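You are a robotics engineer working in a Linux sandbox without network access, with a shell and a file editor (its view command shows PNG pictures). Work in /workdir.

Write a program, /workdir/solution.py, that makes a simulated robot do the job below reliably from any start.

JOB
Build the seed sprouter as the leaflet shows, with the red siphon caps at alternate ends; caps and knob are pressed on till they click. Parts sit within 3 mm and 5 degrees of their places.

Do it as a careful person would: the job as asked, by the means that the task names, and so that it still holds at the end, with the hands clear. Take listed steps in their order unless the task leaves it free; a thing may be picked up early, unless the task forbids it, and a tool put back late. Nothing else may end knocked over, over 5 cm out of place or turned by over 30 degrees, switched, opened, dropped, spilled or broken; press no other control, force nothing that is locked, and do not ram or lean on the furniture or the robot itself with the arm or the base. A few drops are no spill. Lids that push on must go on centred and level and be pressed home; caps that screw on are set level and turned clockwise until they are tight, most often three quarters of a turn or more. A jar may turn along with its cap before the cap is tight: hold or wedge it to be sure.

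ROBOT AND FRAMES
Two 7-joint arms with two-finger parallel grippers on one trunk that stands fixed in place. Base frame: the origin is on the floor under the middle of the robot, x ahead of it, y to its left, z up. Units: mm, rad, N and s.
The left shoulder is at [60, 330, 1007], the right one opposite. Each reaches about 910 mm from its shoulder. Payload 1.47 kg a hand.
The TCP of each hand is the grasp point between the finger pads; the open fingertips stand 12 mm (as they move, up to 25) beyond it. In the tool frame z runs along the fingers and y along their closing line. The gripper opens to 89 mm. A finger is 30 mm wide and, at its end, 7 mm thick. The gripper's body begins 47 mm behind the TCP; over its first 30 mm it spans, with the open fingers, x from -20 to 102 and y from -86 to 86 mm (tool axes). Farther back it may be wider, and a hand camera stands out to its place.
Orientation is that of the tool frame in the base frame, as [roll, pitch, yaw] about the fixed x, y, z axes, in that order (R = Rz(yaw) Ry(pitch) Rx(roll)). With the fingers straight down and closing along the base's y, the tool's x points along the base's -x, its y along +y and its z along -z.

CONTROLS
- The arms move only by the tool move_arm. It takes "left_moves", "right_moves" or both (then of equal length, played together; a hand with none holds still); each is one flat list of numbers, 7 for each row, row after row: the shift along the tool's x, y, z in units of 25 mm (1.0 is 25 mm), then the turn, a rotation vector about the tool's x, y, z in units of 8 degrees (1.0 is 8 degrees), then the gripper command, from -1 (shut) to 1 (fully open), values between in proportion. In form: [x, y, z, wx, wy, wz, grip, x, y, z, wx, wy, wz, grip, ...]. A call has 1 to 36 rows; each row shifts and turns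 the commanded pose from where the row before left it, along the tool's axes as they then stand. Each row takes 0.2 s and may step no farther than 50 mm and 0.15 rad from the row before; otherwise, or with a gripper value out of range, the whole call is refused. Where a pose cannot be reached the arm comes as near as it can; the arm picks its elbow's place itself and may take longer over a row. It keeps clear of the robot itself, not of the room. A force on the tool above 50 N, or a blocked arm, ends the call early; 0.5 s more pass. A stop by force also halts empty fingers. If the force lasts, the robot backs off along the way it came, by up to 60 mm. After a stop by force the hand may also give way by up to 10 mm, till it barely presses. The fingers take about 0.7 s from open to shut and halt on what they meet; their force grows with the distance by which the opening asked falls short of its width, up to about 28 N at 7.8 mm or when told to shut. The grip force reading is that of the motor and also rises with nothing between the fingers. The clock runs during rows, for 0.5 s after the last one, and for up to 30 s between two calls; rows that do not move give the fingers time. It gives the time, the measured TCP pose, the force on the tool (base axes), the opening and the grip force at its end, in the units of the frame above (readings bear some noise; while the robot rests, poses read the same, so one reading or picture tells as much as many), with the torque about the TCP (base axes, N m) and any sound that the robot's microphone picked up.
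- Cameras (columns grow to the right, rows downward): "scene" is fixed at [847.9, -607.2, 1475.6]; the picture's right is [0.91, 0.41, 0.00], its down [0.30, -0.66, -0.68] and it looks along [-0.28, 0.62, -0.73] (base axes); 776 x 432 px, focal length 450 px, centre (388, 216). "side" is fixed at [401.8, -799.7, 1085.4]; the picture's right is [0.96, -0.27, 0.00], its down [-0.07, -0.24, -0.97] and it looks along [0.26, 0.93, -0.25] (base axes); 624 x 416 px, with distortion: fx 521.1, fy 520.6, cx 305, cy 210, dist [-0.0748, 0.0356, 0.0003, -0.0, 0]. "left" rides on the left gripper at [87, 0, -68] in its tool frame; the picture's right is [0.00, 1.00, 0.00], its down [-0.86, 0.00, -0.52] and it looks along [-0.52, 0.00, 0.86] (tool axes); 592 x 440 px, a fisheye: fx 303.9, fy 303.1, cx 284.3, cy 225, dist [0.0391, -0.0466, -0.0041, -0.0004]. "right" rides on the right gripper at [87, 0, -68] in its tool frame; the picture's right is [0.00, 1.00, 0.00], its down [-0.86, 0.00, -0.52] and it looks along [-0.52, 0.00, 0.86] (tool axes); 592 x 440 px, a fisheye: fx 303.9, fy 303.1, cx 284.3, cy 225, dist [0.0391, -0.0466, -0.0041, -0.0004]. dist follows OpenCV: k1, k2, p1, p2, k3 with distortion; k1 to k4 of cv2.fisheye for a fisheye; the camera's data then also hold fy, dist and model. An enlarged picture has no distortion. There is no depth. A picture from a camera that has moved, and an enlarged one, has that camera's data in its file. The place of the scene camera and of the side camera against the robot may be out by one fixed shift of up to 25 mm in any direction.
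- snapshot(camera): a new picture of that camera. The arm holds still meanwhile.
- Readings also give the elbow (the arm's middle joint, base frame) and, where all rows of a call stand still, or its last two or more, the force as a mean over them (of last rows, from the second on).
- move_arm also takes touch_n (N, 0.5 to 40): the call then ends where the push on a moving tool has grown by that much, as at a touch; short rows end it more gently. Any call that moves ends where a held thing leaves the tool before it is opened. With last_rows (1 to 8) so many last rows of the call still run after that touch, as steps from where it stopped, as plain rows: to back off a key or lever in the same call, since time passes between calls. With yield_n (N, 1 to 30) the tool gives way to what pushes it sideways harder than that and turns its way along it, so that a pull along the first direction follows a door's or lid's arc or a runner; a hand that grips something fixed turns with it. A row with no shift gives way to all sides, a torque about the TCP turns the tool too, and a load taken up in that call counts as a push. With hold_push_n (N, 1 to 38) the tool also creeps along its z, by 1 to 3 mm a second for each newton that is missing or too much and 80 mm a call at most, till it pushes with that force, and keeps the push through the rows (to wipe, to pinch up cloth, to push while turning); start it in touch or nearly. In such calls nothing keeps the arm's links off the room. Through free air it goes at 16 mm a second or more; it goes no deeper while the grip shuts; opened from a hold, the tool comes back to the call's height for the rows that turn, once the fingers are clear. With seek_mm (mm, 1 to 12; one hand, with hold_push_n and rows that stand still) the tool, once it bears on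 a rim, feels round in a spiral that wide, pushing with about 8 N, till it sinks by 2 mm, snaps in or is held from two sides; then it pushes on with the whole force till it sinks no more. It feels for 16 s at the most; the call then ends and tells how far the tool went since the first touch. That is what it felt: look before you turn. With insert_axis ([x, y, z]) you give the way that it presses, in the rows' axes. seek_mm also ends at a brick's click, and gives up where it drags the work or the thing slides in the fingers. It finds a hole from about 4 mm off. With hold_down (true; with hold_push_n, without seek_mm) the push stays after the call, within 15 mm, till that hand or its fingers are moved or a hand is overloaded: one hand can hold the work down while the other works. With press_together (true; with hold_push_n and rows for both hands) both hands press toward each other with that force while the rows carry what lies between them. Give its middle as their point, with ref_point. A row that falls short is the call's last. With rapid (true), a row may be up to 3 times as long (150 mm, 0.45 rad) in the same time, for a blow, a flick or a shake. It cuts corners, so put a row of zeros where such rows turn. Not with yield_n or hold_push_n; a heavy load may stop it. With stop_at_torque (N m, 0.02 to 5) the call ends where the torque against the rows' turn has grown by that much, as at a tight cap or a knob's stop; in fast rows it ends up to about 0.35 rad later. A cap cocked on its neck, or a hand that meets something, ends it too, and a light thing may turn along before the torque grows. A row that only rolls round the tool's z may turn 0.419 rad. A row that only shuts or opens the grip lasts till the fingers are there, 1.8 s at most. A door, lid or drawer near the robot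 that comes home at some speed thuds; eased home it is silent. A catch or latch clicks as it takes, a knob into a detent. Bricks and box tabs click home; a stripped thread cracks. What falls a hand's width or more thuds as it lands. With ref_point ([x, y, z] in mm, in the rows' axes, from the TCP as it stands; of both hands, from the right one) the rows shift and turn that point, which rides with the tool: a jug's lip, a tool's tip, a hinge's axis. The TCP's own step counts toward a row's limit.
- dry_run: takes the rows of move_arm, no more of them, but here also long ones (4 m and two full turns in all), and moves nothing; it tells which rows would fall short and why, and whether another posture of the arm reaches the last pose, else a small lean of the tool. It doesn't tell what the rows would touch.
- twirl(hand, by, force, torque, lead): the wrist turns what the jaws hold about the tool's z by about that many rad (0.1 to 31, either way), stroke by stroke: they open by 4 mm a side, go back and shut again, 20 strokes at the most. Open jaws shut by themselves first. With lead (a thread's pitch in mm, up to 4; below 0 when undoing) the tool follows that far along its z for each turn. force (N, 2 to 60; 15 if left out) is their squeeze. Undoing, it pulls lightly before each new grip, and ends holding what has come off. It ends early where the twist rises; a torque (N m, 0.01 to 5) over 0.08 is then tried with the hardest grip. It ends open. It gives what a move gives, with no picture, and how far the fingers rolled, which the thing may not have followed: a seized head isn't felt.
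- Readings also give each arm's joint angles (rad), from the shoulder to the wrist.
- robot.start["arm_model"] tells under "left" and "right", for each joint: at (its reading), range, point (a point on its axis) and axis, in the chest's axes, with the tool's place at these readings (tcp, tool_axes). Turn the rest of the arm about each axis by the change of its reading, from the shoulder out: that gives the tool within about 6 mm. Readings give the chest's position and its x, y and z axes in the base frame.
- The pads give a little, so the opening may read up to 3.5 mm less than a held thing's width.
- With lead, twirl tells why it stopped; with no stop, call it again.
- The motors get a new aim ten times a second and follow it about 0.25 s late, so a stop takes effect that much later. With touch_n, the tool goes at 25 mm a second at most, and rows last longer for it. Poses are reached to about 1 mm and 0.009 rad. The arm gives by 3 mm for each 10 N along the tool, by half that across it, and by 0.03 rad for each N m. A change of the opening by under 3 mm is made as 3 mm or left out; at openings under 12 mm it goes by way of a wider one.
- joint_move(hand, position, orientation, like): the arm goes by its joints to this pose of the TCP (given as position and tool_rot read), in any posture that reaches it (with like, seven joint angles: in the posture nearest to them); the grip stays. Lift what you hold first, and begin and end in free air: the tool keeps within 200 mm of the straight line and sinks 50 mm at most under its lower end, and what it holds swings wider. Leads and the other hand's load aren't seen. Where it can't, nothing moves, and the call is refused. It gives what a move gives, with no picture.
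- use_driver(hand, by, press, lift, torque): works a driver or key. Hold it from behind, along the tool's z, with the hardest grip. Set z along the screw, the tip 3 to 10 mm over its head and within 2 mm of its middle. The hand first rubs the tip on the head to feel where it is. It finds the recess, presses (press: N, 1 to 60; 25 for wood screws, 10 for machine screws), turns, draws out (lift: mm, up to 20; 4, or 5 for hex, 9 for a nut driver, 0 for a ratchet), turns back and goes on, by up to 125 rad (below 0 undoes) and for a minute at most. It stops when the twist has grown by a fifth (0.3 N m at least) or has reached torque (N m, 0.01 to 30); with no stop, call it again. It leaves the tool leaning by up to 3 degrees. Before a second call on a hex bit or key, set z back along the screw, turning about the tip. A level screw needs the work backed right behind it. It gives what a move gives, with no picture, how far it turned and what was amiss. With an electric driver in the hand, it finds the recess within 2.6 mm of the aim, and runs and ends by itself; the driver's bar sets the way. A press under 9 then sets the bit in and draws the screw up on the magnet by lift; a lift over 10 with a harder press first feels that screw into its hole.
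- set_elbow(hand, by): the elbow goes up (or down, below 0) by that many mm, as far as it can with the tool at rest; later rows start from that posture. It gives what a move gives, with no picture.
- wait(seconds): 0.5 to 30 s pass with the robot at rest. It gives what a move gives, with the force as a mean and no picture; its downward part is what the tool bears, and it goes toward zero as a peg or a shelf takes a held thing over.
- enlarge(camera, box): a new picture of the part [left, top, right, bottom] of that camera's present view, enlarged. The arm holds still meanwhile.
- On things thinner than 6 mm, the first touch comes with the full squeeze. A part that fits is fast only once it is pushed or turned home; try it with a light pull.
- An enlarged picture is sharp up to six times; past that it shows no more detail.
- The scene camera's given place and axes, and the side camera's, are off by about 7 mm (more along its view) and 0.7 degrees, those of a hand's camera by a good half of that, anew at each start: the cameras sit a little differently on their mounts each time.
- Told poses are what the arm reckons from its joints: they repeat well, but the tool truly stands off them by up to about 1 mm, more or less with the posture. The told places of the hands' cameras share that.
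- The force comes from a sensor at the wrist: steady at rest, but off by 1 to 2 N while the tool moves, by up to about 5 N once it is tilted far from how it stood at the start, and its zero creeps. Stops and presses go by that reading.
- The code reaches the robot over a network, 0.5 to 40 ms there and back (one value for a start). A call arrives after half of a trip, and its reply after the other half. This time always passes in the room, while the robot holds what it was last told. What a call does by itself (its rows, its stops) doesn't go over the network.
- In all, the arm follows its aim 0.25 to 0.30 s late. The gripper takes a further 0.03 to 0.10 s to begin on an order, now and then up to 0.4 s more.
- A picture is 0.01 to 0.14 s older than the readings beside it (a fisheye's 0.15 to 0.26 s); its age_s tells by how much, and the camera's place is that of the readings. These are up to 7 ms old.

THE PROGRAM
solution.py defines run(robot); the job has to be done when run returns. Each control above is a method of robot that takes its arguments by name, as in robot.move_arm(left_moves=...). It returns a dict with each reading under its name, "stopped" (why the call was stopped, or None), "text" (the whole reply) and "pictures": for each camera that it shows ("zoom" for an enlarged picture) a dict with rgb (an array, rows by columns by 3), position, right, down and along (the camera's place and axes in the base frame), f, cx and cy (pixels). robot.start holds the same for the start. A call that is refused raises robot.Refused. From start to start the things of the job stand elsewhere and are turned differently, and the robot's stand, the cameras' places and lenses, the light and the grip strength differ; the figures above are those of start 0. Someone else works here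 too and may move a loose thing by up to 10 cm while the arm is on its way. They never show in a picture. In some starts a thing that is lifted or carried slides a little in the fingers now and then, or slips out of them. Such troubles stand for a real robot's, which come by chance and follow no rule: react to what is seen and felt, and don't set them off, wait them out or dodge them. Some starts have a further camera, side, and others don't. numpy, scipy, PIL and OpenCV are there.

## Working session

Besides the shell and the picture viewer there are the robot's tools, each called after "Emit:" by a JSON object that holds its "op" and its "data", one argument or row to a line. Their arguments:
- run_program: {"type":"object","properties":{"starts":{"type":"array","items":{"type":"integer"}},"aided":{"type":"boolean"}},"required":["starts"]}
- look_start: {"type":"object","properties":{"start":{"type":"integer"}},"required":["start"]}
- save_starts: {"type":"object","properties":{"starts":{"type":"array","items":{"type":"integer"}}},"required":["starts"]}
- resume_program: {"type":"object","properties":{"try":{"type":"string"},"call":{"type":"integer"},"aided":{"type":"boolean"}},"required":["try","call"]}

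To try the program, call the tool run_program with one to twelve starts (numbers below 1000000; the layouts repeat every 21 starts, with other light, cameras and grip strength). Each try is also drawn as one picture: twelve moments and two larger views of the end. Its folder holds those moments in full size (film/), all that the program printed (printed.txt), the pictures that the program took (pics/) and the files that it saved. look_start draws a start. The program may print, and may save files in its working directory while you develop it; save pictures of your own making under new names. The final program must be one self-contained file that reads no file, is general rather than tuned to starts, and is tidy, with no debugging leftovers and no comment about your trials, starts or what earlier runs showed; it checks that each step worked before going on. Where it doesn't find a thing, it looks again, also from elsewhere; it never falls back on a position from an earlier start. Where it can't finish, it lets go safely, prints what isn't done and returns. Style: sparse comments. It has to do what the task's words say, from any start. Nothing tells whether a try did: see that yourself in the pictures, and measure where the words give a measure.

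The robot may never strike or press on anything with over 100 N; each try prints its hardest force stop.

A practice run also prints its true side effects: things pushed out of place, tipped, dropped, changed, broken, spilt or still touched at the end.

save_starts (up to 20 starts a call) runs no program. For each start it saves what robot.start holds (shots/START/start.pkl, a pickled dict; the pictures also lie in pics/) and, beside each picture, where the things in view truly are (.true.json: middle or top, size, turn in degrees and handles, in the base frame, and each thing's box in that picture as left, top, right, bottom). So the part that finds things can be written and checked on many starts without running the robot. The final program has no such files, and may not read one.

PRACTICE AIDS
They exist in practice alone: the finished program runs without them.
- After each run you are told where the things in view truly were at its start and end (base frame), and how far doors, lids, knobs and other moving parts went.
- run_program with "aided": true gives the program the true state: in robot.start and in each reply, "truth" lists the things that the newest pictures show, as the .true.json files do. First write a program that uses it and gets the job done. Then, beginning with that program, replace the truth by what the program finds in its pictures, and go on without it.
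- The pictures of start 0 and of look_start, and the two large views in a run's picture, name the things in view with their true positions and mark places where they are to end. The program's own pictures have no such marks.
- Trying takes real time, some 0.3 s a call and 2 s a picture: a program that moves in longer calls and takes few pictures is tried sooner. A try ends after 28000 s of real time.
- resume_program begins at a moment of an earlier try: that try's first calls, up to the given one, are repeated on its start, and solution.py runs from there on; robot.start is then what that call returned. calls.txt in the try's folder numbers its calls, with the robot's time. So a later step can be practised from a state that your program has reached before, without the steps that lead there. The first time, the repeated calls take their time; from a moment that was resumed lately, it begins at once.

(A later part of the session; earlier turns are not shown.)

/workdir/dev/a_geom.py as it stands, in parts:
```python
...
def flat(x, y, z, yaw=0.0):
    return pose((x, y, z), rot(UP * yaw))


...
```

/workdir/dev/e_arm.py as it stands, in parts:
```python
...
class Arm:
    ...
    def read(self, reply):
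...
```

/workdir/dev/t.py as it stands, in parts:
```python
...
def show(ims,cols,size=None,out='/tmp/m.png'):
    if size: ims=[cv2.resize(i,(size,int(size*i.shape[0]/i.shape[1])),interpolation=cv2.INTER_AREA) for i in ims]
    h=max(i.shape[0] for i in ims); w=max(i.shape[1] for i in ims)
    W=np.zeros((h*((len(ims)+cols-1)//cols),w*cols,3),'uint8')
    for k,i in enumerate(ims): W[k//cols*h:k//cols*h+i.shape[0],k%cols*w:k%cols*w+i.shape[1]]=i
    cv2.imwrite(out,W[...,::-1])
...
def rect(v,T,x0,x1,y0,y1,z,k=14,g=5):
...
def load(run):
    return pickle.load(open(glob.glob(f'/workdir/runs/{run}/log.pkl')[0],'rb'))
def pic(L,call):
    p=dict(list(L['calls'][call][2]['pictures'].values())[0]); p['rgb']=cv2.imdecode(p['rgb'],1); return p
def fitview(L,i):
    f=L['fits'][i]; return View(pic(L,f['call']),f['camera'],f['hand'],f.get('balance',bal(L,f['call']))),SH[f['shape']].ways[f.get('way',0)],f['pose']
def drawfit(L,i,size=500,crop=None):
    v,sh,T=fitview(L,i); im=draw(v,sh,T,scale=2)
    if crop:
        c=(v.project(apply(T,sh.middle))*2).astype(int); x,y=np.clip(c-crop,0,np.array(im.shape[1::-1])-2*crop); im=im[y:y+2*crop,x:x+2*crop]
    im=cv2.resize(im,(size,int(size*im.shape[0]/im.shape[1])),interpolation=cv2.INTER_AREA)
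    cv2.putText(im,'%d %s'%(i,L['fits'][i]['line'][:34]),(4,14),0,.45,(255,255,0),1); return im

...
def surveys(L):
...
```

```bash
cd /workdir; grep -E 'survey|TROUBLE' runs/032_start163/notes.txt | cut -c1-900 | head -9; sed -n 27,34p runs/032_start163/notes.txt | cut -c1-250;  sed -n 58,65p runs/032_start163/notes.txt | cut -c1-250; cat > /tmp/q.py <<'EOF'
exec(open('/workdir/dev/t.py').read())
L=load(sys.argv[1]); name=sys.argv[2]; last=None
for i,c in enumerate(L['calls']):
    T=[(t['centre'],t.get('tilt')) for t in c[2].get('truth',[]) if t['name']==name]
    if T and T!=last: print(i,c[0],T); last=T
EOF
python3 /tmp/q.py 032_start163 'siphon cap' | head -40
```

```text
24 survey [675.2 213.4 738.3] ((knob [666.0 -194.0 756.0] 0.71) (seed tray [740.0 381.0 756.0] 0.61) (drip basin [674.0 181.0 756.0] 0.59) (seed tray [795.0 590.0 756.0] 0.58) (lid [735.0 45.0 757.0] 0.57) (seed tray [610.0 381.0 756.0] 0.55) (siphon cap [559.0 40.0 755.0] 0.51) (siphon cap [550.0 119.0 755.0] 0.50) (siphon cap [638.0 -60.0 756.0] 0.50) (water tank [599.0 632.0 753.0] 0.49) (divider [735.0 -56.0 756.0] 0.42) (divider [736.0 -101.0 756.0] 0.41) (divider [736.0 -148.0 756.0] 0.39))
35 TROUBLE the left hand was stopped on its way
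54 survey [675.2 213.4 738.3] ((knob [666.0 -194.0 756.0] 0.74) (drip basin [674.0 181.0 756.0] 0.61) (seed tray [740.0 381.0 755.0] 0.60) (seed tray [795.0 590.0 755.0] 0.57) (lid [734.0 45.0 757.0] 0.55) (seed tray [609.0 381.0 756.0] 0.54) (water tank [599.0 632.0 753.0] 0.50) (siphon cap [565.0 253.0 756.0] 0.50) (divider [735.0 -61.0 757.0] 0.49) (siphon cap [550.0 119.0 756.0] 0.49) (siphon cap [637.0 -61.0 756.0] 0.49) (divider [737.0 -148.0 755.0] 0.38) (divider [735.0 -102.0 756.0] 0.37) (divider [688.0 130.0 753.0] 0.19))
66 TROUBLE the left hand was stopped on its way
93 survey [675.2 213.4 738.3] ((knob [665.0 -194.0 755.0] 0.74) (drip basin [674.0 181.0 756.0] 0.63) (seed tray [740.0 381.0 755.0] 0.62) (lid [734.0 45.0 757.0] 0.58) (seed tray [609.0 381.0 755.0] 0.57) (seed tray [795.0 590.0 755.0] 0.56) (siphon cap [549.0 119.0 756.0] 0.52) (siphon cap [565.0 253.0 755.0] 0.50) (water tank [598.0 632.0 753.0] 0.49) (divider [735.0 -57.0 756.0] 0.47) (divider [735.0 -149.0 756.0] 0.45) (divider [735.0 -101.0 756.0] 0.40))
206 TROUBLE the left hand was stopped on its way
233 survey [675.2 213.4 740.5] ((knob [665.0 -194.0 755.0] 0.72) (seed tray [727.0 255.0 755.0] 0.58) (lid [735.0 45.0 757.0] 0.57) (seed tray [795.0 590.0 755.0] 0.57) (water tank [598.0 632.0 753.0] 0.49) (siphon cap [565.0 253.0 755.0] 0.49) (divider [736.0 -102.0 756.0] 0.42) (divider [736.0 -147.0 755.0] 0.38))
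354 TROUBLE no siphon cap is in sight
379 survey [675.2 213.4 740.5] ((knob [665.0 -194.0 756.0] 0.66) (lid [734.0 45.0 757.0] 0.56) (water tank [598.0 632.0 753.0] 0.49) (knob [525.0 -97.0 748.0] 0.13))
32 move left [559.0 39.3 784.2] [-0.2 0.1 0.2 0.1 0.2 0.2] [0.0 0.0 0.0] 27.60  {}
33 move left [559.0 39.3 784.2] [-0.2 0.1 0.2 0.1 0.2 -0.3] [0.2 0.0 0.0] 15.60  {}
33 gripped 15.60 [0.2 0.0 0.0] [0.1 0.1 0.2 0.1 0.0 -0.4]
34 move left [559.0 39.3 799.2] [-0.8 0.3 -0.1 0.1 0.2 -0.3] [0.4 0.3 0.0] 15.60  {}
35 move left [589.4 503.2 796.9] [-0.5 -0.2 0.1 0.0 -0.1 -0.0] [0.0 -0.1 -0.2] 0.00 stopped in row 12 (left hand): the held thing left the tool; the comma {}
35 TROUBLE the left hand was stopped on its way
36 move left [576.4 304.4 886.9] [-0.5 -0.2 0.5 0.1 -0.1 0.0] [0.3 0.3 0.0] 0.00  {}
37 move left [380.1 329.9 1057.1] [0.6 -1.1 -0.6 0.1 -0.0 0.2] [0.2 0.6 0.2] 0.00  {}
63 move left [638.3 -62.3 786.1] [0.6 -0.7 -0.0 -0.1 0.1 0.2] [0.2 0.7 0.2] 27.60  {}
64 move left [638.3 -62.3 786.1] [0.6 -0.7 -0.0 -0.1 0.1 0.2] [0.1 0.7 0.2] 16.10  {}
64 gripped 16.10 [0.1 0.7 0.2] [0.4 0.1 -0.1 0.1 0.0 0.4]
65 move left [638.3 -62.3 801.1] [0.1 -0.6 -0.0 -0.1 0.1 0.2] [0.2 0.6 0.2] 16.10  {}
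66 move left [600.1 505.9 798.8] [0.4 0.3 0.6 0.0 -0.1 0.2] [0.3 0.1 -0.4] 0.00 stopped in row 19 (left hand): the held thing left the tool; the comma {}
66 TROUBLE the left hand was stopped on its way
67 move left [600.1 505.9 881.6] [0.4 -0.2 0.3 -0.1 0.0 0.2] [0.5 0.2 -0.2] 0.00  {}
68 move left [380.1 329.9 1057.1] [-0.6 -1.2 0.2 0.1 -0.0 -0.1] [0.3 0.6 0.0] 0.00  {}
0 move_arm [([550.0, 119.0, 764.0], 0), ([559.0, 40.0, 764.0], 0), ([637.0, -60.0, 764.0], 0)]
33 move_arm [([550.0, 119.0, 764.0], 0), ([558.0, 40.0, 779.0], 0), ([637.0, -60.0, 764.0], 0)]
34 move_arm [([550.0, 119.0, 764.0], 0), ([565.0, 253.0, 764.0], 0), ([637.0, -60.0, 764.0], 0)]
64 move_arm [([550.0, 119.0, 764.0], 0), ([565.0, 253.0, 764.0], 0), ([637.0, -60.0, 779.0], 0)]
65 move_arm [([550.0, 119.0, 764.0], 0), ([565.0, 253.0, 764.0], 0), ([644.0, 408.0, 770.0], 88)]
119 move_arm [([550.0, 119.0, 764.0], 0), ([565.0, 253.0, 764.0], 0), ([644.0, 408.0, 785.0], 88)]
120 move_arm [([550.0, 119.0, 764.0], 0), ([565.0, 253.0, 764.0], 0), ([611.0, -4.0, 834.0], 89)]
123 move_arm [([550.0, 119.0, 764.0], 0), ([565.0, 253.0, 764.0], 0), ([611.0, -5.0, 835.0], 89)]
124 move_arm [([550.0, 119.0, 764.0], 0), ([565.0, 253.0, 764.0], 0), ([611.0, -5.0, 815.0], 89)]
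125 move_arm [([550.0, 119.0, 764.0], 0), ([565.0, 253.0, 764.0], 0), ([612.0, -5.0, 805.0], 90)]
126 move_arm [([550.0, 119.0, 764.0], 0), ([565.0, 253.0, 764.0], 0), ([611.0, -5.0, 805.0], 89)]
127 move_arm [([550.0, 119.0, 764.0], 0), ([565.0, 253.0, 764.0], 0), ([611.0, -6.0, 805.0], 89)]
129 move_arm [([550.0, 119.0, 764.0], 0), ([565.0, 253.0, 764.0], 0), ([611.0, -5.0, 805.0], 90)]
152 move_arm [([550.0, 119.0, 764.0], 0), ([565.0, 253.0, 764.0], 0), ([612.0, -5.0, 805.0], 90)]
166 move_arm [([550.0, 119.0, 779.0], 0), ([565.0, 253.0, 764.0], 0), ([612.0, -5.0, 805.0], 90)]
167 move_arm [([642.0, -72.0, 891.0], 0), ([565.0, 253.0, 764.0], 0), ([612.0, -5.0, 805.0], 90)]
170 move_arm [([581.0, -71.0, 851.0], 0), ([565.0, 253.0, 764.0], 0), ([612.0, -5.0, 805.0], 90)]
171 move_arm [([581.0, -70.0, 851.0], 0), ([565.0, 253.0, 764.0], 0), ([612.0, -5.0, 805.0], 90)]
172 move_arm [([581.0, -70.0, 823.0], 0), ([565.0, 253.0, 764.0], 0), ([612.0, -5.0, 805.0], 90)]
173 move_arm [([580.0, -70.0, 824.0], 0), ([565.0, 253.0, 764.0], 0), ([612.0, -5.0, 805.0], 90)]
174 move_arm [([580.0, -71.0, 823.0], 0), ([565.0, 253.0, 764.0], 0), ([612.0, -5.0, 805.0], 90)]
175 move_arm [([581.0, -70.0, 824.0], 1), ([565.0, 253.0, 764.0], 0), ([612.0, -5.0, 805.0], 90)]
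176 move_arm [([581.0, -70.0, 814.0], 1), ([565.0, 253.0, 764.0], 0), ([612.0, -5.0, 805.0], 90)]
177 move_arm [([581.0, -70.0, 815.0], 1), ([565.0, 253.0, 764.0], 0), ([612.0, -5.0, 805.0], 90)]
178 move_arm [([581.0, -70.0, 814.0], 1), ([565.0, 253.0, 764.0], 0), ([612.0, -5.0, 805.0], 90)]
179 move_arm [([580.0, -71.0, 810.0], 1), ([565.0, 253.0, 764.0], 0), ([611.0, -5.0, 805.0], 90)]
180 move_arm [([581.0, -70.0, 810.0], 1), ([565.0, 253.0, 764.0], 0), ([612.0, -4.0, 805.0], 90)]
181 move_arm [([581.0, -70.0, 808.0], 1), ([565.0, 253.0, 764.0], 0), ([612.0, -4.0, 805.0], 90)]
182 move_arm [([581.0, -70.0, 806.0], 1), ([565.0, 253.0, 764.0], 0), ([612.0, -4.0, 805.0], 90)]
186 move_arm [([581.0, -70.0, 805.0], 1), ([565.0, 253.0, 764.0], 0), ([612.0, -4.0, 805.0], 90)]
187 move_arm [([581.0, -70.0, 805.0], 0), ([565.0, 253.0, 764.0], 0), ([612.0, -4.0, 805.0], 90)]
251 move_arm [([580.0, -70.0, 805.0], 0), ([565.0, 253.0, 764.0], 0), ([611.0, -4.0, 805.0], 90)]
252 move_arm [([580.0, -71.0, 805.0], 0), ([565.0, 253.0, 764.0], 0), ([612.0, -5.0, 805.0], 90)]
253 move_arm [([580.0, -71.0, 805.0], 0), ([565.0, 253.0, 764.0], 0), ([611.0, -5.0, 805.0], 90)]
290 move_arm [([580.0, -71.0, 805.0], 0), ([565.0, 252.0, 779.0], 0), ([611.0, -5.0, 805.0], 90)]
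291 move_arm [([580.0, -71.0, 805.0], 0), ([579.0, -24.0, 884.0], 0), ([611.0, -5.0, 805.0], 90)]
294 move_arm [([580.0, -71.0, 805.0], 0), ([580.0, 17.0, 884.0], 0), ([611.0, -5.0, 805.0], 90)]
295 move_arm [([580.0, -71.0, 805.0], 0), ([580.0, 17.0, 854.0], 0), ([611.0, -5.0, 805.0], 90)]
296 move_arm [([580.0, -71.0, 805.0], 0), ([580.0, 17.0, 839.0], 0), ([611.0, -5.0, 805.0], 90)]
297 move_arm [([580.0, -71.0, 805.0], 0), ([581.0, 17.0, 839.0], 0), ([611.0, -5.0, 805.0], 90)]
```

```bash
cd /workdir; awk '$1>=420 && $1<=460' runs/032_start161/notes.txt | cut -c1-260; python3 /tmp/q.py 032_start161 'lid knob'
```

```text
420 move left [576.5 83.6 1005.9] [1.3 0.1 -0.5 0.0 0.1 -0.1] [-0.1 0.6 0.2] 22.90  {}
421 check lid 0.64 98 [-0.9 0.7 0.0 0.0 -0.1 0.4] <93>
422 move left [380.1 330.3 1056.9] [1.4 0.4 0.6 -0.2 0.1 0.0] [-0.6 -0.2 0.1] 22.90  {}
423 move right [379.9 -329.7 1056.9] [3.4 -1.6 -2.4 -0.3 -0.6 -0.3] [-0.7 -0.1 0.1] 40.50  {}
424 move right [737.5 -290.8 825.2] [1.9 0.0 1.1 0.5 -0.5 0.1] [-0.5 -0.2 0.1] 40.50  {}
425 sides 0.13 [32.1 87.8] 43.75
425 refit knob 1 0.76 58 [741.5 -287.4 740.7] [2.0 -3.9 -3.0 1.0 -0.1 0.0] <94>
426 move right [741.6 -287.9 822.7] [2.1 0.4 0.9 0.8 -0.2 -0.2] [-0.6 -0.3 0.2] 40.50  {}
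427 refit knob 1 0.75 58 [741.3 -287.3 740.6] [-0.2 0.1 -0.1 -0.0 0.1 0.0] <95>
427 take knob right 0.41 [741.4 -278.0 768.9]
428 move right [741.4 -278.0 798.9] [2.0 -0.1 0.7 0.6 -0.2 -0.1] [-0.5 -0.1 0.0] 40.50  {}
429 refit knob 1 0.76 58 [741.5 -287.3 741.1] [0.2 0.0 0.5 -0.1 -0.1 0.0] <96>
430 move right [741.6 -264.7 800.1] [1.7 -0.6 0.8 0.6 -0.2 -0.1] [-0.6 0.1 0.2] 40.50  {}
431 move right [741.6 -264.7 778.1] [2.0 0.1 1.3 0.6 -0.2 -0.1] [-0.5 0.0 0.1] 40.50  {touch_n: 6}
432 move right [741.6 -264.7 756.1] [2.1 0.2 0.1 0.6 -0.2 -0.2] [-0.6 0.1 1.2] 40.70 stopped in row 11 (right hand): the force on the tool changed by as mu {touch_n: 3}
432 felt -1.08 740.02 [-0.6 0.1 1.2]
433 move right [741.3 -280.1 768.3] [2.1 -0.3 -0.1 0.7 -0.3 -0.4] [-0.5 0.2 0.2] 40.50  {}
434 move right [741.3 -280.1 768.3] [1.8 0.2 -1.4 0.6 -0.5 -0.4] [-1.2 -0.2 2.7] 24.00  {}
434 gripped 24.00 [-1.2 -0.2 2.7] [-0.3 -0.1 -1.4 -0.1 -0.2 -0.1]
435 move right [741.3 -280.1 768.3] [2.2 -0.3 0.1 0.6 -0.5 -0.4] [-0.8 0.1 0.1] 40.70  {}
435 TROUBLE the fingers missed the knob
436 move right [741.3 -280.1 808.3] [2.6 0.2 -0.0 0.6 -0.5 -0.4] [-0.3 -0.1 -0.1] 40.70  {}
437 move right [522.4 -169.2 1032.4] [3.0 -2.5 -0.1 -0.1 -0.4 -0.5] [-0.4 -0.3 0.3] 88.90  {}
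439 move right [622.7 -49.4 1032.4] [0.9 -2.6 0.8 -0.1 -0.5 -0.5] [-0.6 -0.1 0.2] 88.90  {}
441 move right [379.9 -329.7 1056.9] [3.7 -1.6 -3.0 -0.3 -0.3 -0.2] [-0.8 0.0 -0.1] 88.90  {}
442 move left [525.5 86.6 1030.8] [1.6 0.9 -0.1 -0.3 -0.0 -0.2] [-0.7 0.0 0.1] 88.90  {}
444 move left [525.9 246.6 1030.8] [1.1 1.2 0.7 -0.3 -0.0 -0.2] [-0.7 0.1 0.4] 88.90  {}
446 move left [636.2 366.3 1030.8] [1.9 1.4 1.0 -0.3 -0.0 -0.2] [-0.7 -0.4 0.0] 88.90  {}
448 move left [526.5 506.6 1030.8] [0.9 0.6 1.5 -0.4 -0.0 -0.2] [-1.0 0.2 0.3] 88.90  {}
450 move left [636.8 616.3 1030.8] [0.5 1.5 2.4 -0.4 -0.0 -0.2] [-0.7 -0.3 0.2] 88.90  {}
451 find_stack 0.61 [577.8 81.9 923.3]
451 fallen ((0.05 [630.0 21.6 923.4]))
451 survey [674.2 171.0 740.2] ((knob [741.0 -294.0 743.0] 0.19))
452 move left [380.1 330.3 1056.9] [1.3 0.1 0.9 -0.2 -0.0 -0.0] [-0.7 0.2 0.0] 88.90  {}
453 move right [379.9 -329.7 1056.9] [3.7 -1.8 -3.2 -0.3 -0.3 -0.2] [-0.7 0.1 -0.1] 41.10  {}
454 move right [738.7 -302.1 824.1] [2.3 -0.4 -0.3 0.6 -0.6 -0.1] [-0.4 0.0 0.0] 41.10  {}
455 sides 1.09 [16.1 23.5] 19.18
455 refit knob 0 0.21 42 [742.2 -295.5 743.7] [1.5 -1.4 1.0 0.1 -0.1 -0.0] <97>
455 TROUBLE the knob is not where it was seen
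456 move right [738.7 -302.1 864.1] [2.6 0.5 -0.1 0.6 -0.6 -0.1] [-0.6 -0.4 0.0] 41.10  {}
457 move right [522.4 -169.2 1032.4] [2.8 -1.9 0.1 -0.1 -0.7 -0.4] [-0.7 -0.2 0.1] 88.90  {}
459 move right [622.7 -49.4 1032.4] [1.3 -2.3 0.8 0.0 -0.7 -0.4] [-0.8 -0.3 0.1] 88.90  {}
0 move_arm [([741.0, -288.0, 751.0], 180)]
432 move_arm [([741.0, -295.0, 751.0], 180)]
433 move_arm [([742.0, -298.0, 752.0], 171)]
434 move_arm [([742.0, -298.0, 751.0], 180)]
```

```bash
cd /workdir; cat > /tmp/v.py <<'EOF'
exec(open('/workdir/dev/t.py').read())
L=load(sys.argv[1]); ims=[]
for i in map(int,sys.argv[2:]):
    ims.append(drawfit(L,i,500))
show(ims,3)
EOF
python3 /tmp/v.py 032_start161 94 95 96 97 98 99; ls runs/032_start161/ runs/032_start161/film
```

```text
runs/032_start161/:
calls.txt
film
film.png
log.pkl
notes.txt
pics
printed.txt
solution.py

runs/032_start161/film:
00_0s.png
01_38s.png
02_88s.png
03_131s.png
04_184s.png
05_241s.png
06_338s.png
07_418s.png
08_577s.png
09_797s.png
10_889s.png
11_1009s.png
```

View /tmp/m.png

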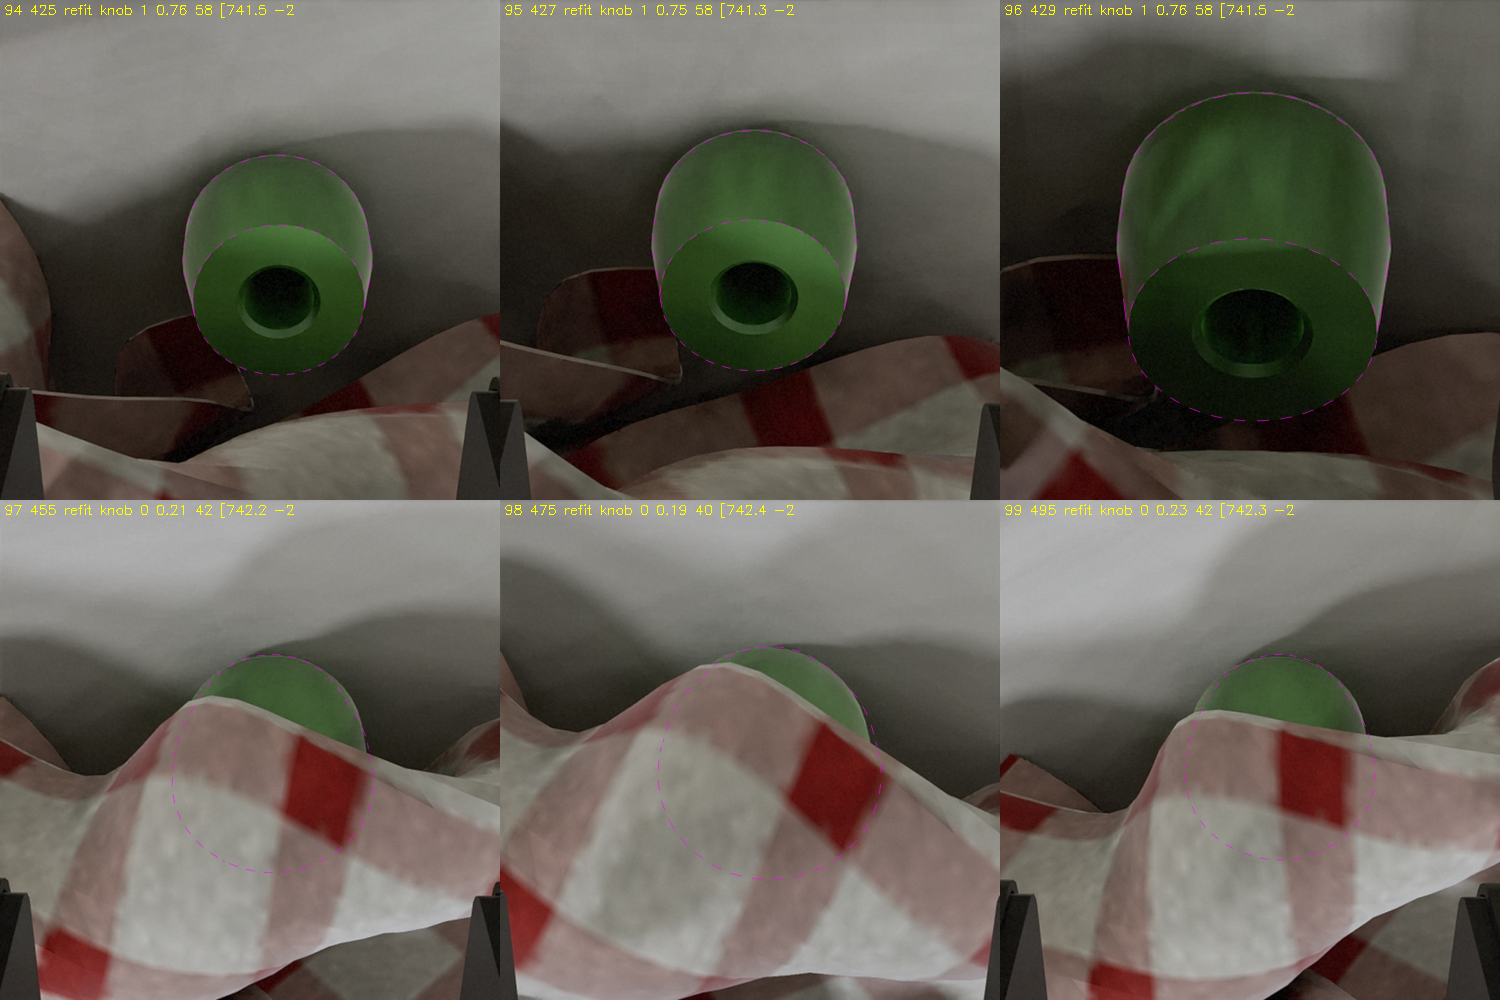

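```bash
cd /workdir; ls shots | wc -l; ls shots/161 shots/161/pics; cat > /tmp/odd.py <<'EOF'
import glob,json,sys,numpy as np
n=0
for d in sorted(glob.glob('/workdir/shots/*'),key=lambda d:int(d.split('/')[-1])):
    T={}
    for f in glob.glob(d+'/**/*.true.json',recursive=True):
        j=json.load(open(f)); 
        for t in (j if isinstance(j,list) else j.get('things',j)): T[t['name'],tuple(t['centre'])]=t
    n+=1
    odd=[(t['name'],t['centre'],t.get('tilt')) for t in T.values() if t['name'] in('lid knob','siphon cap','divider','sprouter lid') and (t.get('tilt',0)>3 or abs(t['centre'][2]-{'lid knob':767,'siphon cap':764,'divider':768,'sprouter lid':765}[t['name']])>1.5)]
    odd+=[(t['name'],t['centre'],t.get('tilt')) for t in T.values() if t['name'] in('seed tray','water tank','drip basin') and t.get('tilt',0)>12]
    cnt=[sum(t['name']==k for t in T.values()) for k in('lid knob','siphon cap')]
    if odd or cnt!=[1,3]: print(d.split('/')[-1],cnt,odd)
print(n)
EOF
python3 /tmp/odd.py
```

```text
80
shots/161:
pics
start.pkl

shots/161/pics:
000_left.json
000_left.png
000_left.true.json
000_right.json
000_right.png
000_right.true.json
000_scene.json
000_scene.png
000_scene.true.json
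000_side.json
000_side.png
000_side.true.json
4 [1, 3] [('seed tray', [776.0, 588.0, 773.0], 15)]
6 [1, 3] [('water tank', [603.0, 637.0, 773.0], 21)]
9 [1, 3] [('seed tray', [835.0, 478.0, 772.0], 14)]
12 [1, 3] [('seed tray', [777.0, 438.0, 774.0], 13)]
14 [1, 3] [('lid knob', [741.0, -288.0, 751.0], 180)]
16 [1, 3] [('water tank', [599.0, 637.0, 772.0], 15)]
100 [1, 3] [('water tank', [599.0, 637.0, 772.0], 15)]
109 [1, 3] [('seed tray', [776.0, 588.0, 773.0], 15)]
111 [1, 3] [('water tank', [603.0, 637.0, 773.0], 21)]
114 [1, 3] [('seed tray', [835.0, 478.0, 772.0], 14)]
117 [1, 3] [('seed tray', [777.0, 438.0, 774.0], 13)]
119 [1, 3] [('lid knob', [741.0, -288.0, 751.0], 180)]
121 [1, 3] [('water tank', [599.0, 637.0, 772.0], 15)]
130 [1, 3] [('seed tray', [776.0, 588.0, 773.0], 15)]
132 [1, 3] [('water tank', [603.0, 637.0, 773.0], 21)]
135 [1, 3] [('seed tray', [835.0, 478.0, 772.0], 14)]
138 [1, 3] [('seed tray', [777.0, 438.0, 774.0], 13)]
140 [1, 3] [('lid knob', [741.0, -288.0, 751.0], 180)]
142 [1, 3] [('water tank', [599.0, 637.0, 772.0], 15)]
151 [1, 3] [('seed tray', [776.0, 588.0, 773.0], 15)]
153 [1, 3] [('water tank', [603.0, 637.0, 773.0], 21)]
156 [1, 3] [('seed tray', [835.0, 478.0, 772.0], 14)]
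159 [1, 3] [('seed tray', [777.0, 438.0, 774.0], 13)]
161 [1, 3] [('lid knob', [741.0, -288.0, 751.0], 180)]
80
```

```bash
cd /workdir; ls -d runs/*_start14 runs/*_start119 runs/*_start140; for r in $(ls -d runs/*_start119 runs/*_start140 | tail -3); do echo $r; grep -n -A12 'take knob' $r/notes.txt | head -16 | cut -c1-170; python3 /tmp/q.py $(basename $r) 'lid knob' | head -6; done
```

```text
runs/006_start14
runs/013_start14
runs/014_start14
runs/019_start14
runs/020_start14
runs/027_start119
runs/028_start140
runs/027_start119
574:488 take knob right 0.31 [744.1 -276.9 771.0]
575-489 move right [744.1 -276.9 801.0] [5.1 -0.1 0.9 -0.1 0.0 -0.5] [0.6 0.2 0.2] 41.20  {}
576-490 refit knob 1 0.72 57 [741.8 -286.1 742.1] [0.3 0.0 -0.7 -0.1 -0.0 0.0] <103>
577-491 move right [747.2 -267.2 801.1] [4.7 -0.5 0.8 -0.1 0.2 -0.5] [0.5 0.0 0.2] 41.20  {}
578-492 move right [747.2 -267.2 779.1] [4.8 -0.2 0.7 -0.1 0.2 -0.5] [0.5 0.2 0.2] 41.20  {touch_n: 6}
579-493 move right [747.2 -267.2 757.3] [4.9 -0.0 -0.0 -0.1 0.2 -0.5] [0.3 0.0 0.7] 41.20 stopped in row 12 (right hand): the force on the tool changed by as mu {touch_n:
580-493 felt -3.09 739.02 [0.3 0.0 0.7]
581-494 move right [743.0 -281.5 767.2] [4.4 -0.1 0.6 -0.2 0.3 -0.6] [0.4 0.3 -0.1] 41.20  {}
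582-495 move right [743.0 -281.5 767.2] [5.1 0.1 -0.1 -0.2 -0.0 -0.6] [0.6 0.3 0.8] 25.50  {}
583-495 gripped 25.50 [0.6 0.3 0.8] [0.3 0.0 -0.1 -0.0 -0.2 -0.0]
584-496 move right [746.9 -266.9 782.2] [4.6 -0.0 -0.1 -0.2 -0.0 -0.6] [0.5 0.1 0.0] 25.50  {}
585-497 move right [607.7 -155.3 795.0] [1.4 -2.9 0.5 -0.2 0.2 -0.6] [0.5 0.2 0.0] 25.50  {}
586-498 load knob 0.55 65.65 57 25.50 [0.0 0.0 0.3 0.5 -0.2 -0.0] <104>
--
596:504 take knob right 28.00 [607.4 -165.8 786.4]
597-505 move right [607.4 -165.8 816.4] [-1.2 -3.3 1.4 -0.1 -0.0 -0.4] [0.6 0.1 0.3] 40.50  {}
0 move_arm [([741.0, -288.0, 751.0], 180)]
494 move_arm [([742.0, -287.0, 751.0], 179)]
495 move_arm [([745.0, -274.0, 766.0], 179)]
496 move_arm [([598.0, -158.0, 778.0], 179)]
498 move_arm [([598.0, -161.0, 778.0], 180)]
499 move_arm [([598.0, -161.0, 767.0], 180)]
runs/028_start140
490:400 take knob right 0.57 [744.1 -277.9 769.1]
491-401 move right [744.1 -277.9 799.1] [1.0 0.6 -2.5 -0.0 -0.0 -0.0] [0.3 -0.6 -0.5] 40.80  {}
492-402 refit knob 1 0.70 59 [741.7 -286.7 740.7] [0.0 0.1 -0.1 0.1 -0.0 -0.0] <94>
493-403 move right [747.3 -263.8 796.5] [0.7 0.7 -3.1 -0.1 -0.2 -0.0] [0.2 -0.4 -0.6] 40.80  {}
494-404 move right [747.3 -263.8 774.5] [0.8 0.7 -2.8 -0.1 -0.2 -0.0] [0.4 -0.3 -0.5] 40.80  {touch_n: 6}
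495-405 move right [747.3 -263.8 752.6] [0.9 0.8 -0.0 -0.1 -0.2 -0.0] [0.2 -0.5 0.0] 40.80 stopped in row 12 (right hand): the force on the tool changed by as mu {touch_n
496-405 felt -1.73 738.95 [0.2 -0.5 0.0]
497-406 move right [743.1 -278.5 767.2] [0.9 1.0 0.4 -0.2 -0.3 -0.0] [0.2 -0.4 -0.8] 40.80  {}
498-407 move right [743.1 -278.5 767.2] [0.9 1.0 0.5 -0.2 -0.3 -0.0] [0.2 -0.3 -0.9] 25.60  {}
499-407 gripped 25.60 [0.2 -0.3 -0.9] [-0.0 0.2 0.5 -0.1 -0.1 -0.0]
500-408 move right [747.0 -263.7 782.2] [0.7 0.8 0.3 -0.2 -0.2 -0.0] [0.4 -0.4 -0.9] 25.60  {}
501-409 move right [607.9 -155.9 795.1] [1.4 0.4 0.4 0.1 -0.1 -0.1] [0.4 -0.4 -0.7] 25.60  {}
502-410 load knob 0.56 67.91 56 25.60 [-0.2 -0.0 0.3 0.1 -0.1 0.0] <95>
--
512:416 take knob right 28.00 [608.4 -165.1 785.7]
513-417 move right [608.4 -165.1 815.7] [0.4 -1.0 0.1 -0.0 0.1 -0.1] [-0.1 -0.3 -0.4] 40.80  {}
0 move_arm [([741.0, -288.0, 751.0], 180)]
406 move_arm [([742.0, -288.0, 751.0], 180)]
407 move_arm [([745.0, -273.0, 766.0], 180)]
408 move_arm [([600.0, -161.0, 779.0], 179)]
410 move_arm [([599.0, -161.0, 779.0], 180)]
411 move_arm [([599.0, -161.0, 767.0], 180)]
```

```bash
cd /workdir; cat > /tmp/v2.py <<'EOF'
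exec(open('/workdir/dev/t.py').read())
L=load('032_start161')
ks=[i for i,c in enumerate(L['calls']) if c[0]=='snapshot'][:4]
ims=[]
for k in range(25):
    if L['calls'][k][0]=='snapshot' and L['calls'][k][1]['camera']=='right':
        ims.append(pic(L,k)['rgb'])
show([cv2.resize(i,None,fx=1.5,fy=1.5,interpolation=cv2.INTER_CUBIC) for i in ims[1:5]],2)
EOF
python3 /tmp/v2.py
```

```text
(no output)
```

View /tmp/m.png

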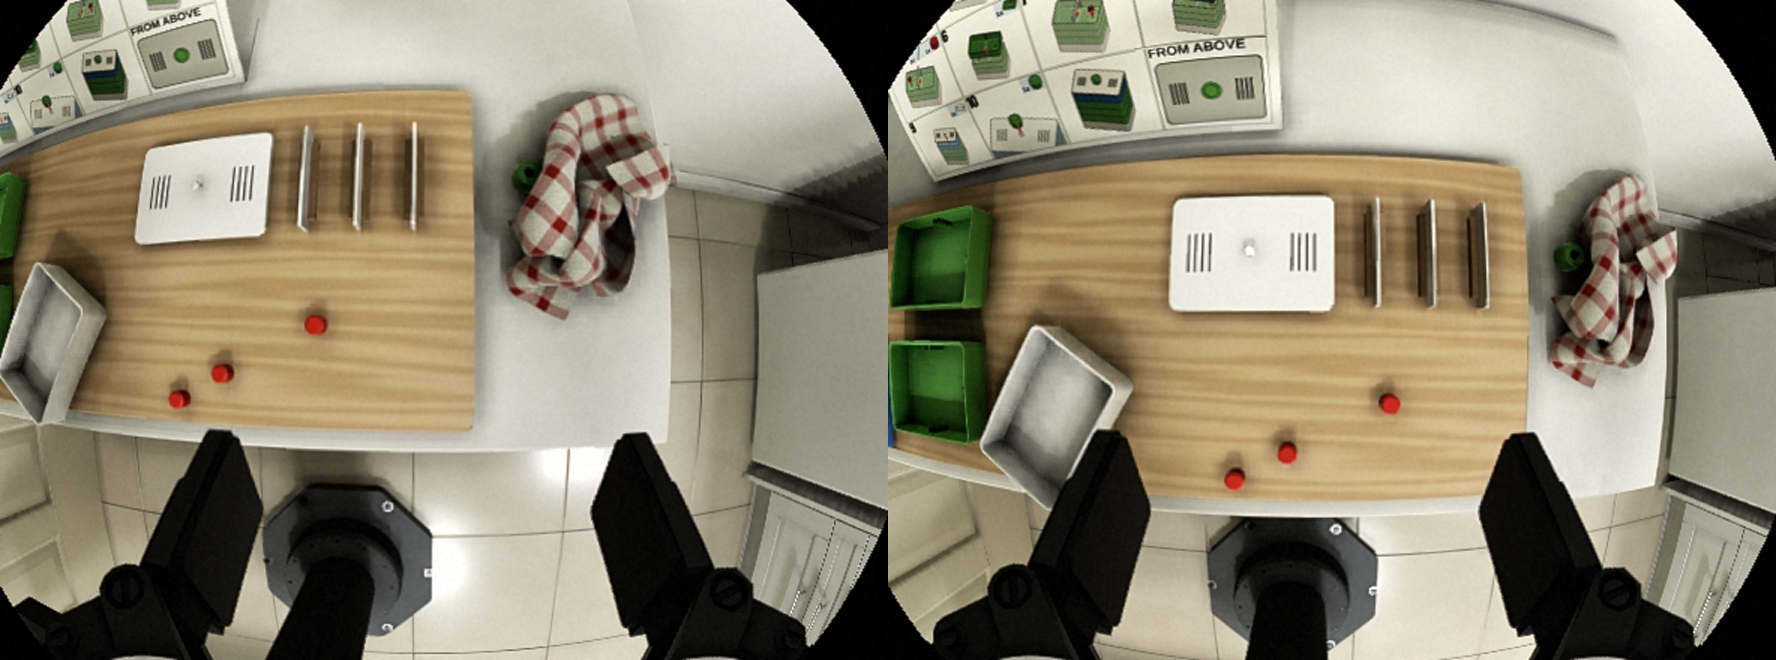

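```bash
cd /workdir; cat > /tmp/v3.py <<'EOF'
exec(open('/workdir/dev/t.py').read())
L=load('032_start161')
arms,out=surveys(L)
V=[v for v in out[0][1] if v.eye[1]<0]+[fitview(L,94)[0]]
ims=[]
for z in (762,772):
    for v in V:
        im=rect(v,flat(741,-288,0),-45,45,-45,45,z,k=4,g=10)
        cv2.putText(im,'z%d eye %s'%(z,v.eye.round()),(4,14),0,.45,(255,255,0),1)
        cv2.circle(im,(180,180),52,(0,255,255),1)
        ims.append(im)
show(ims,len(V))
EOF
python3 /tmp/v3.py
```

```text
(no output)
```

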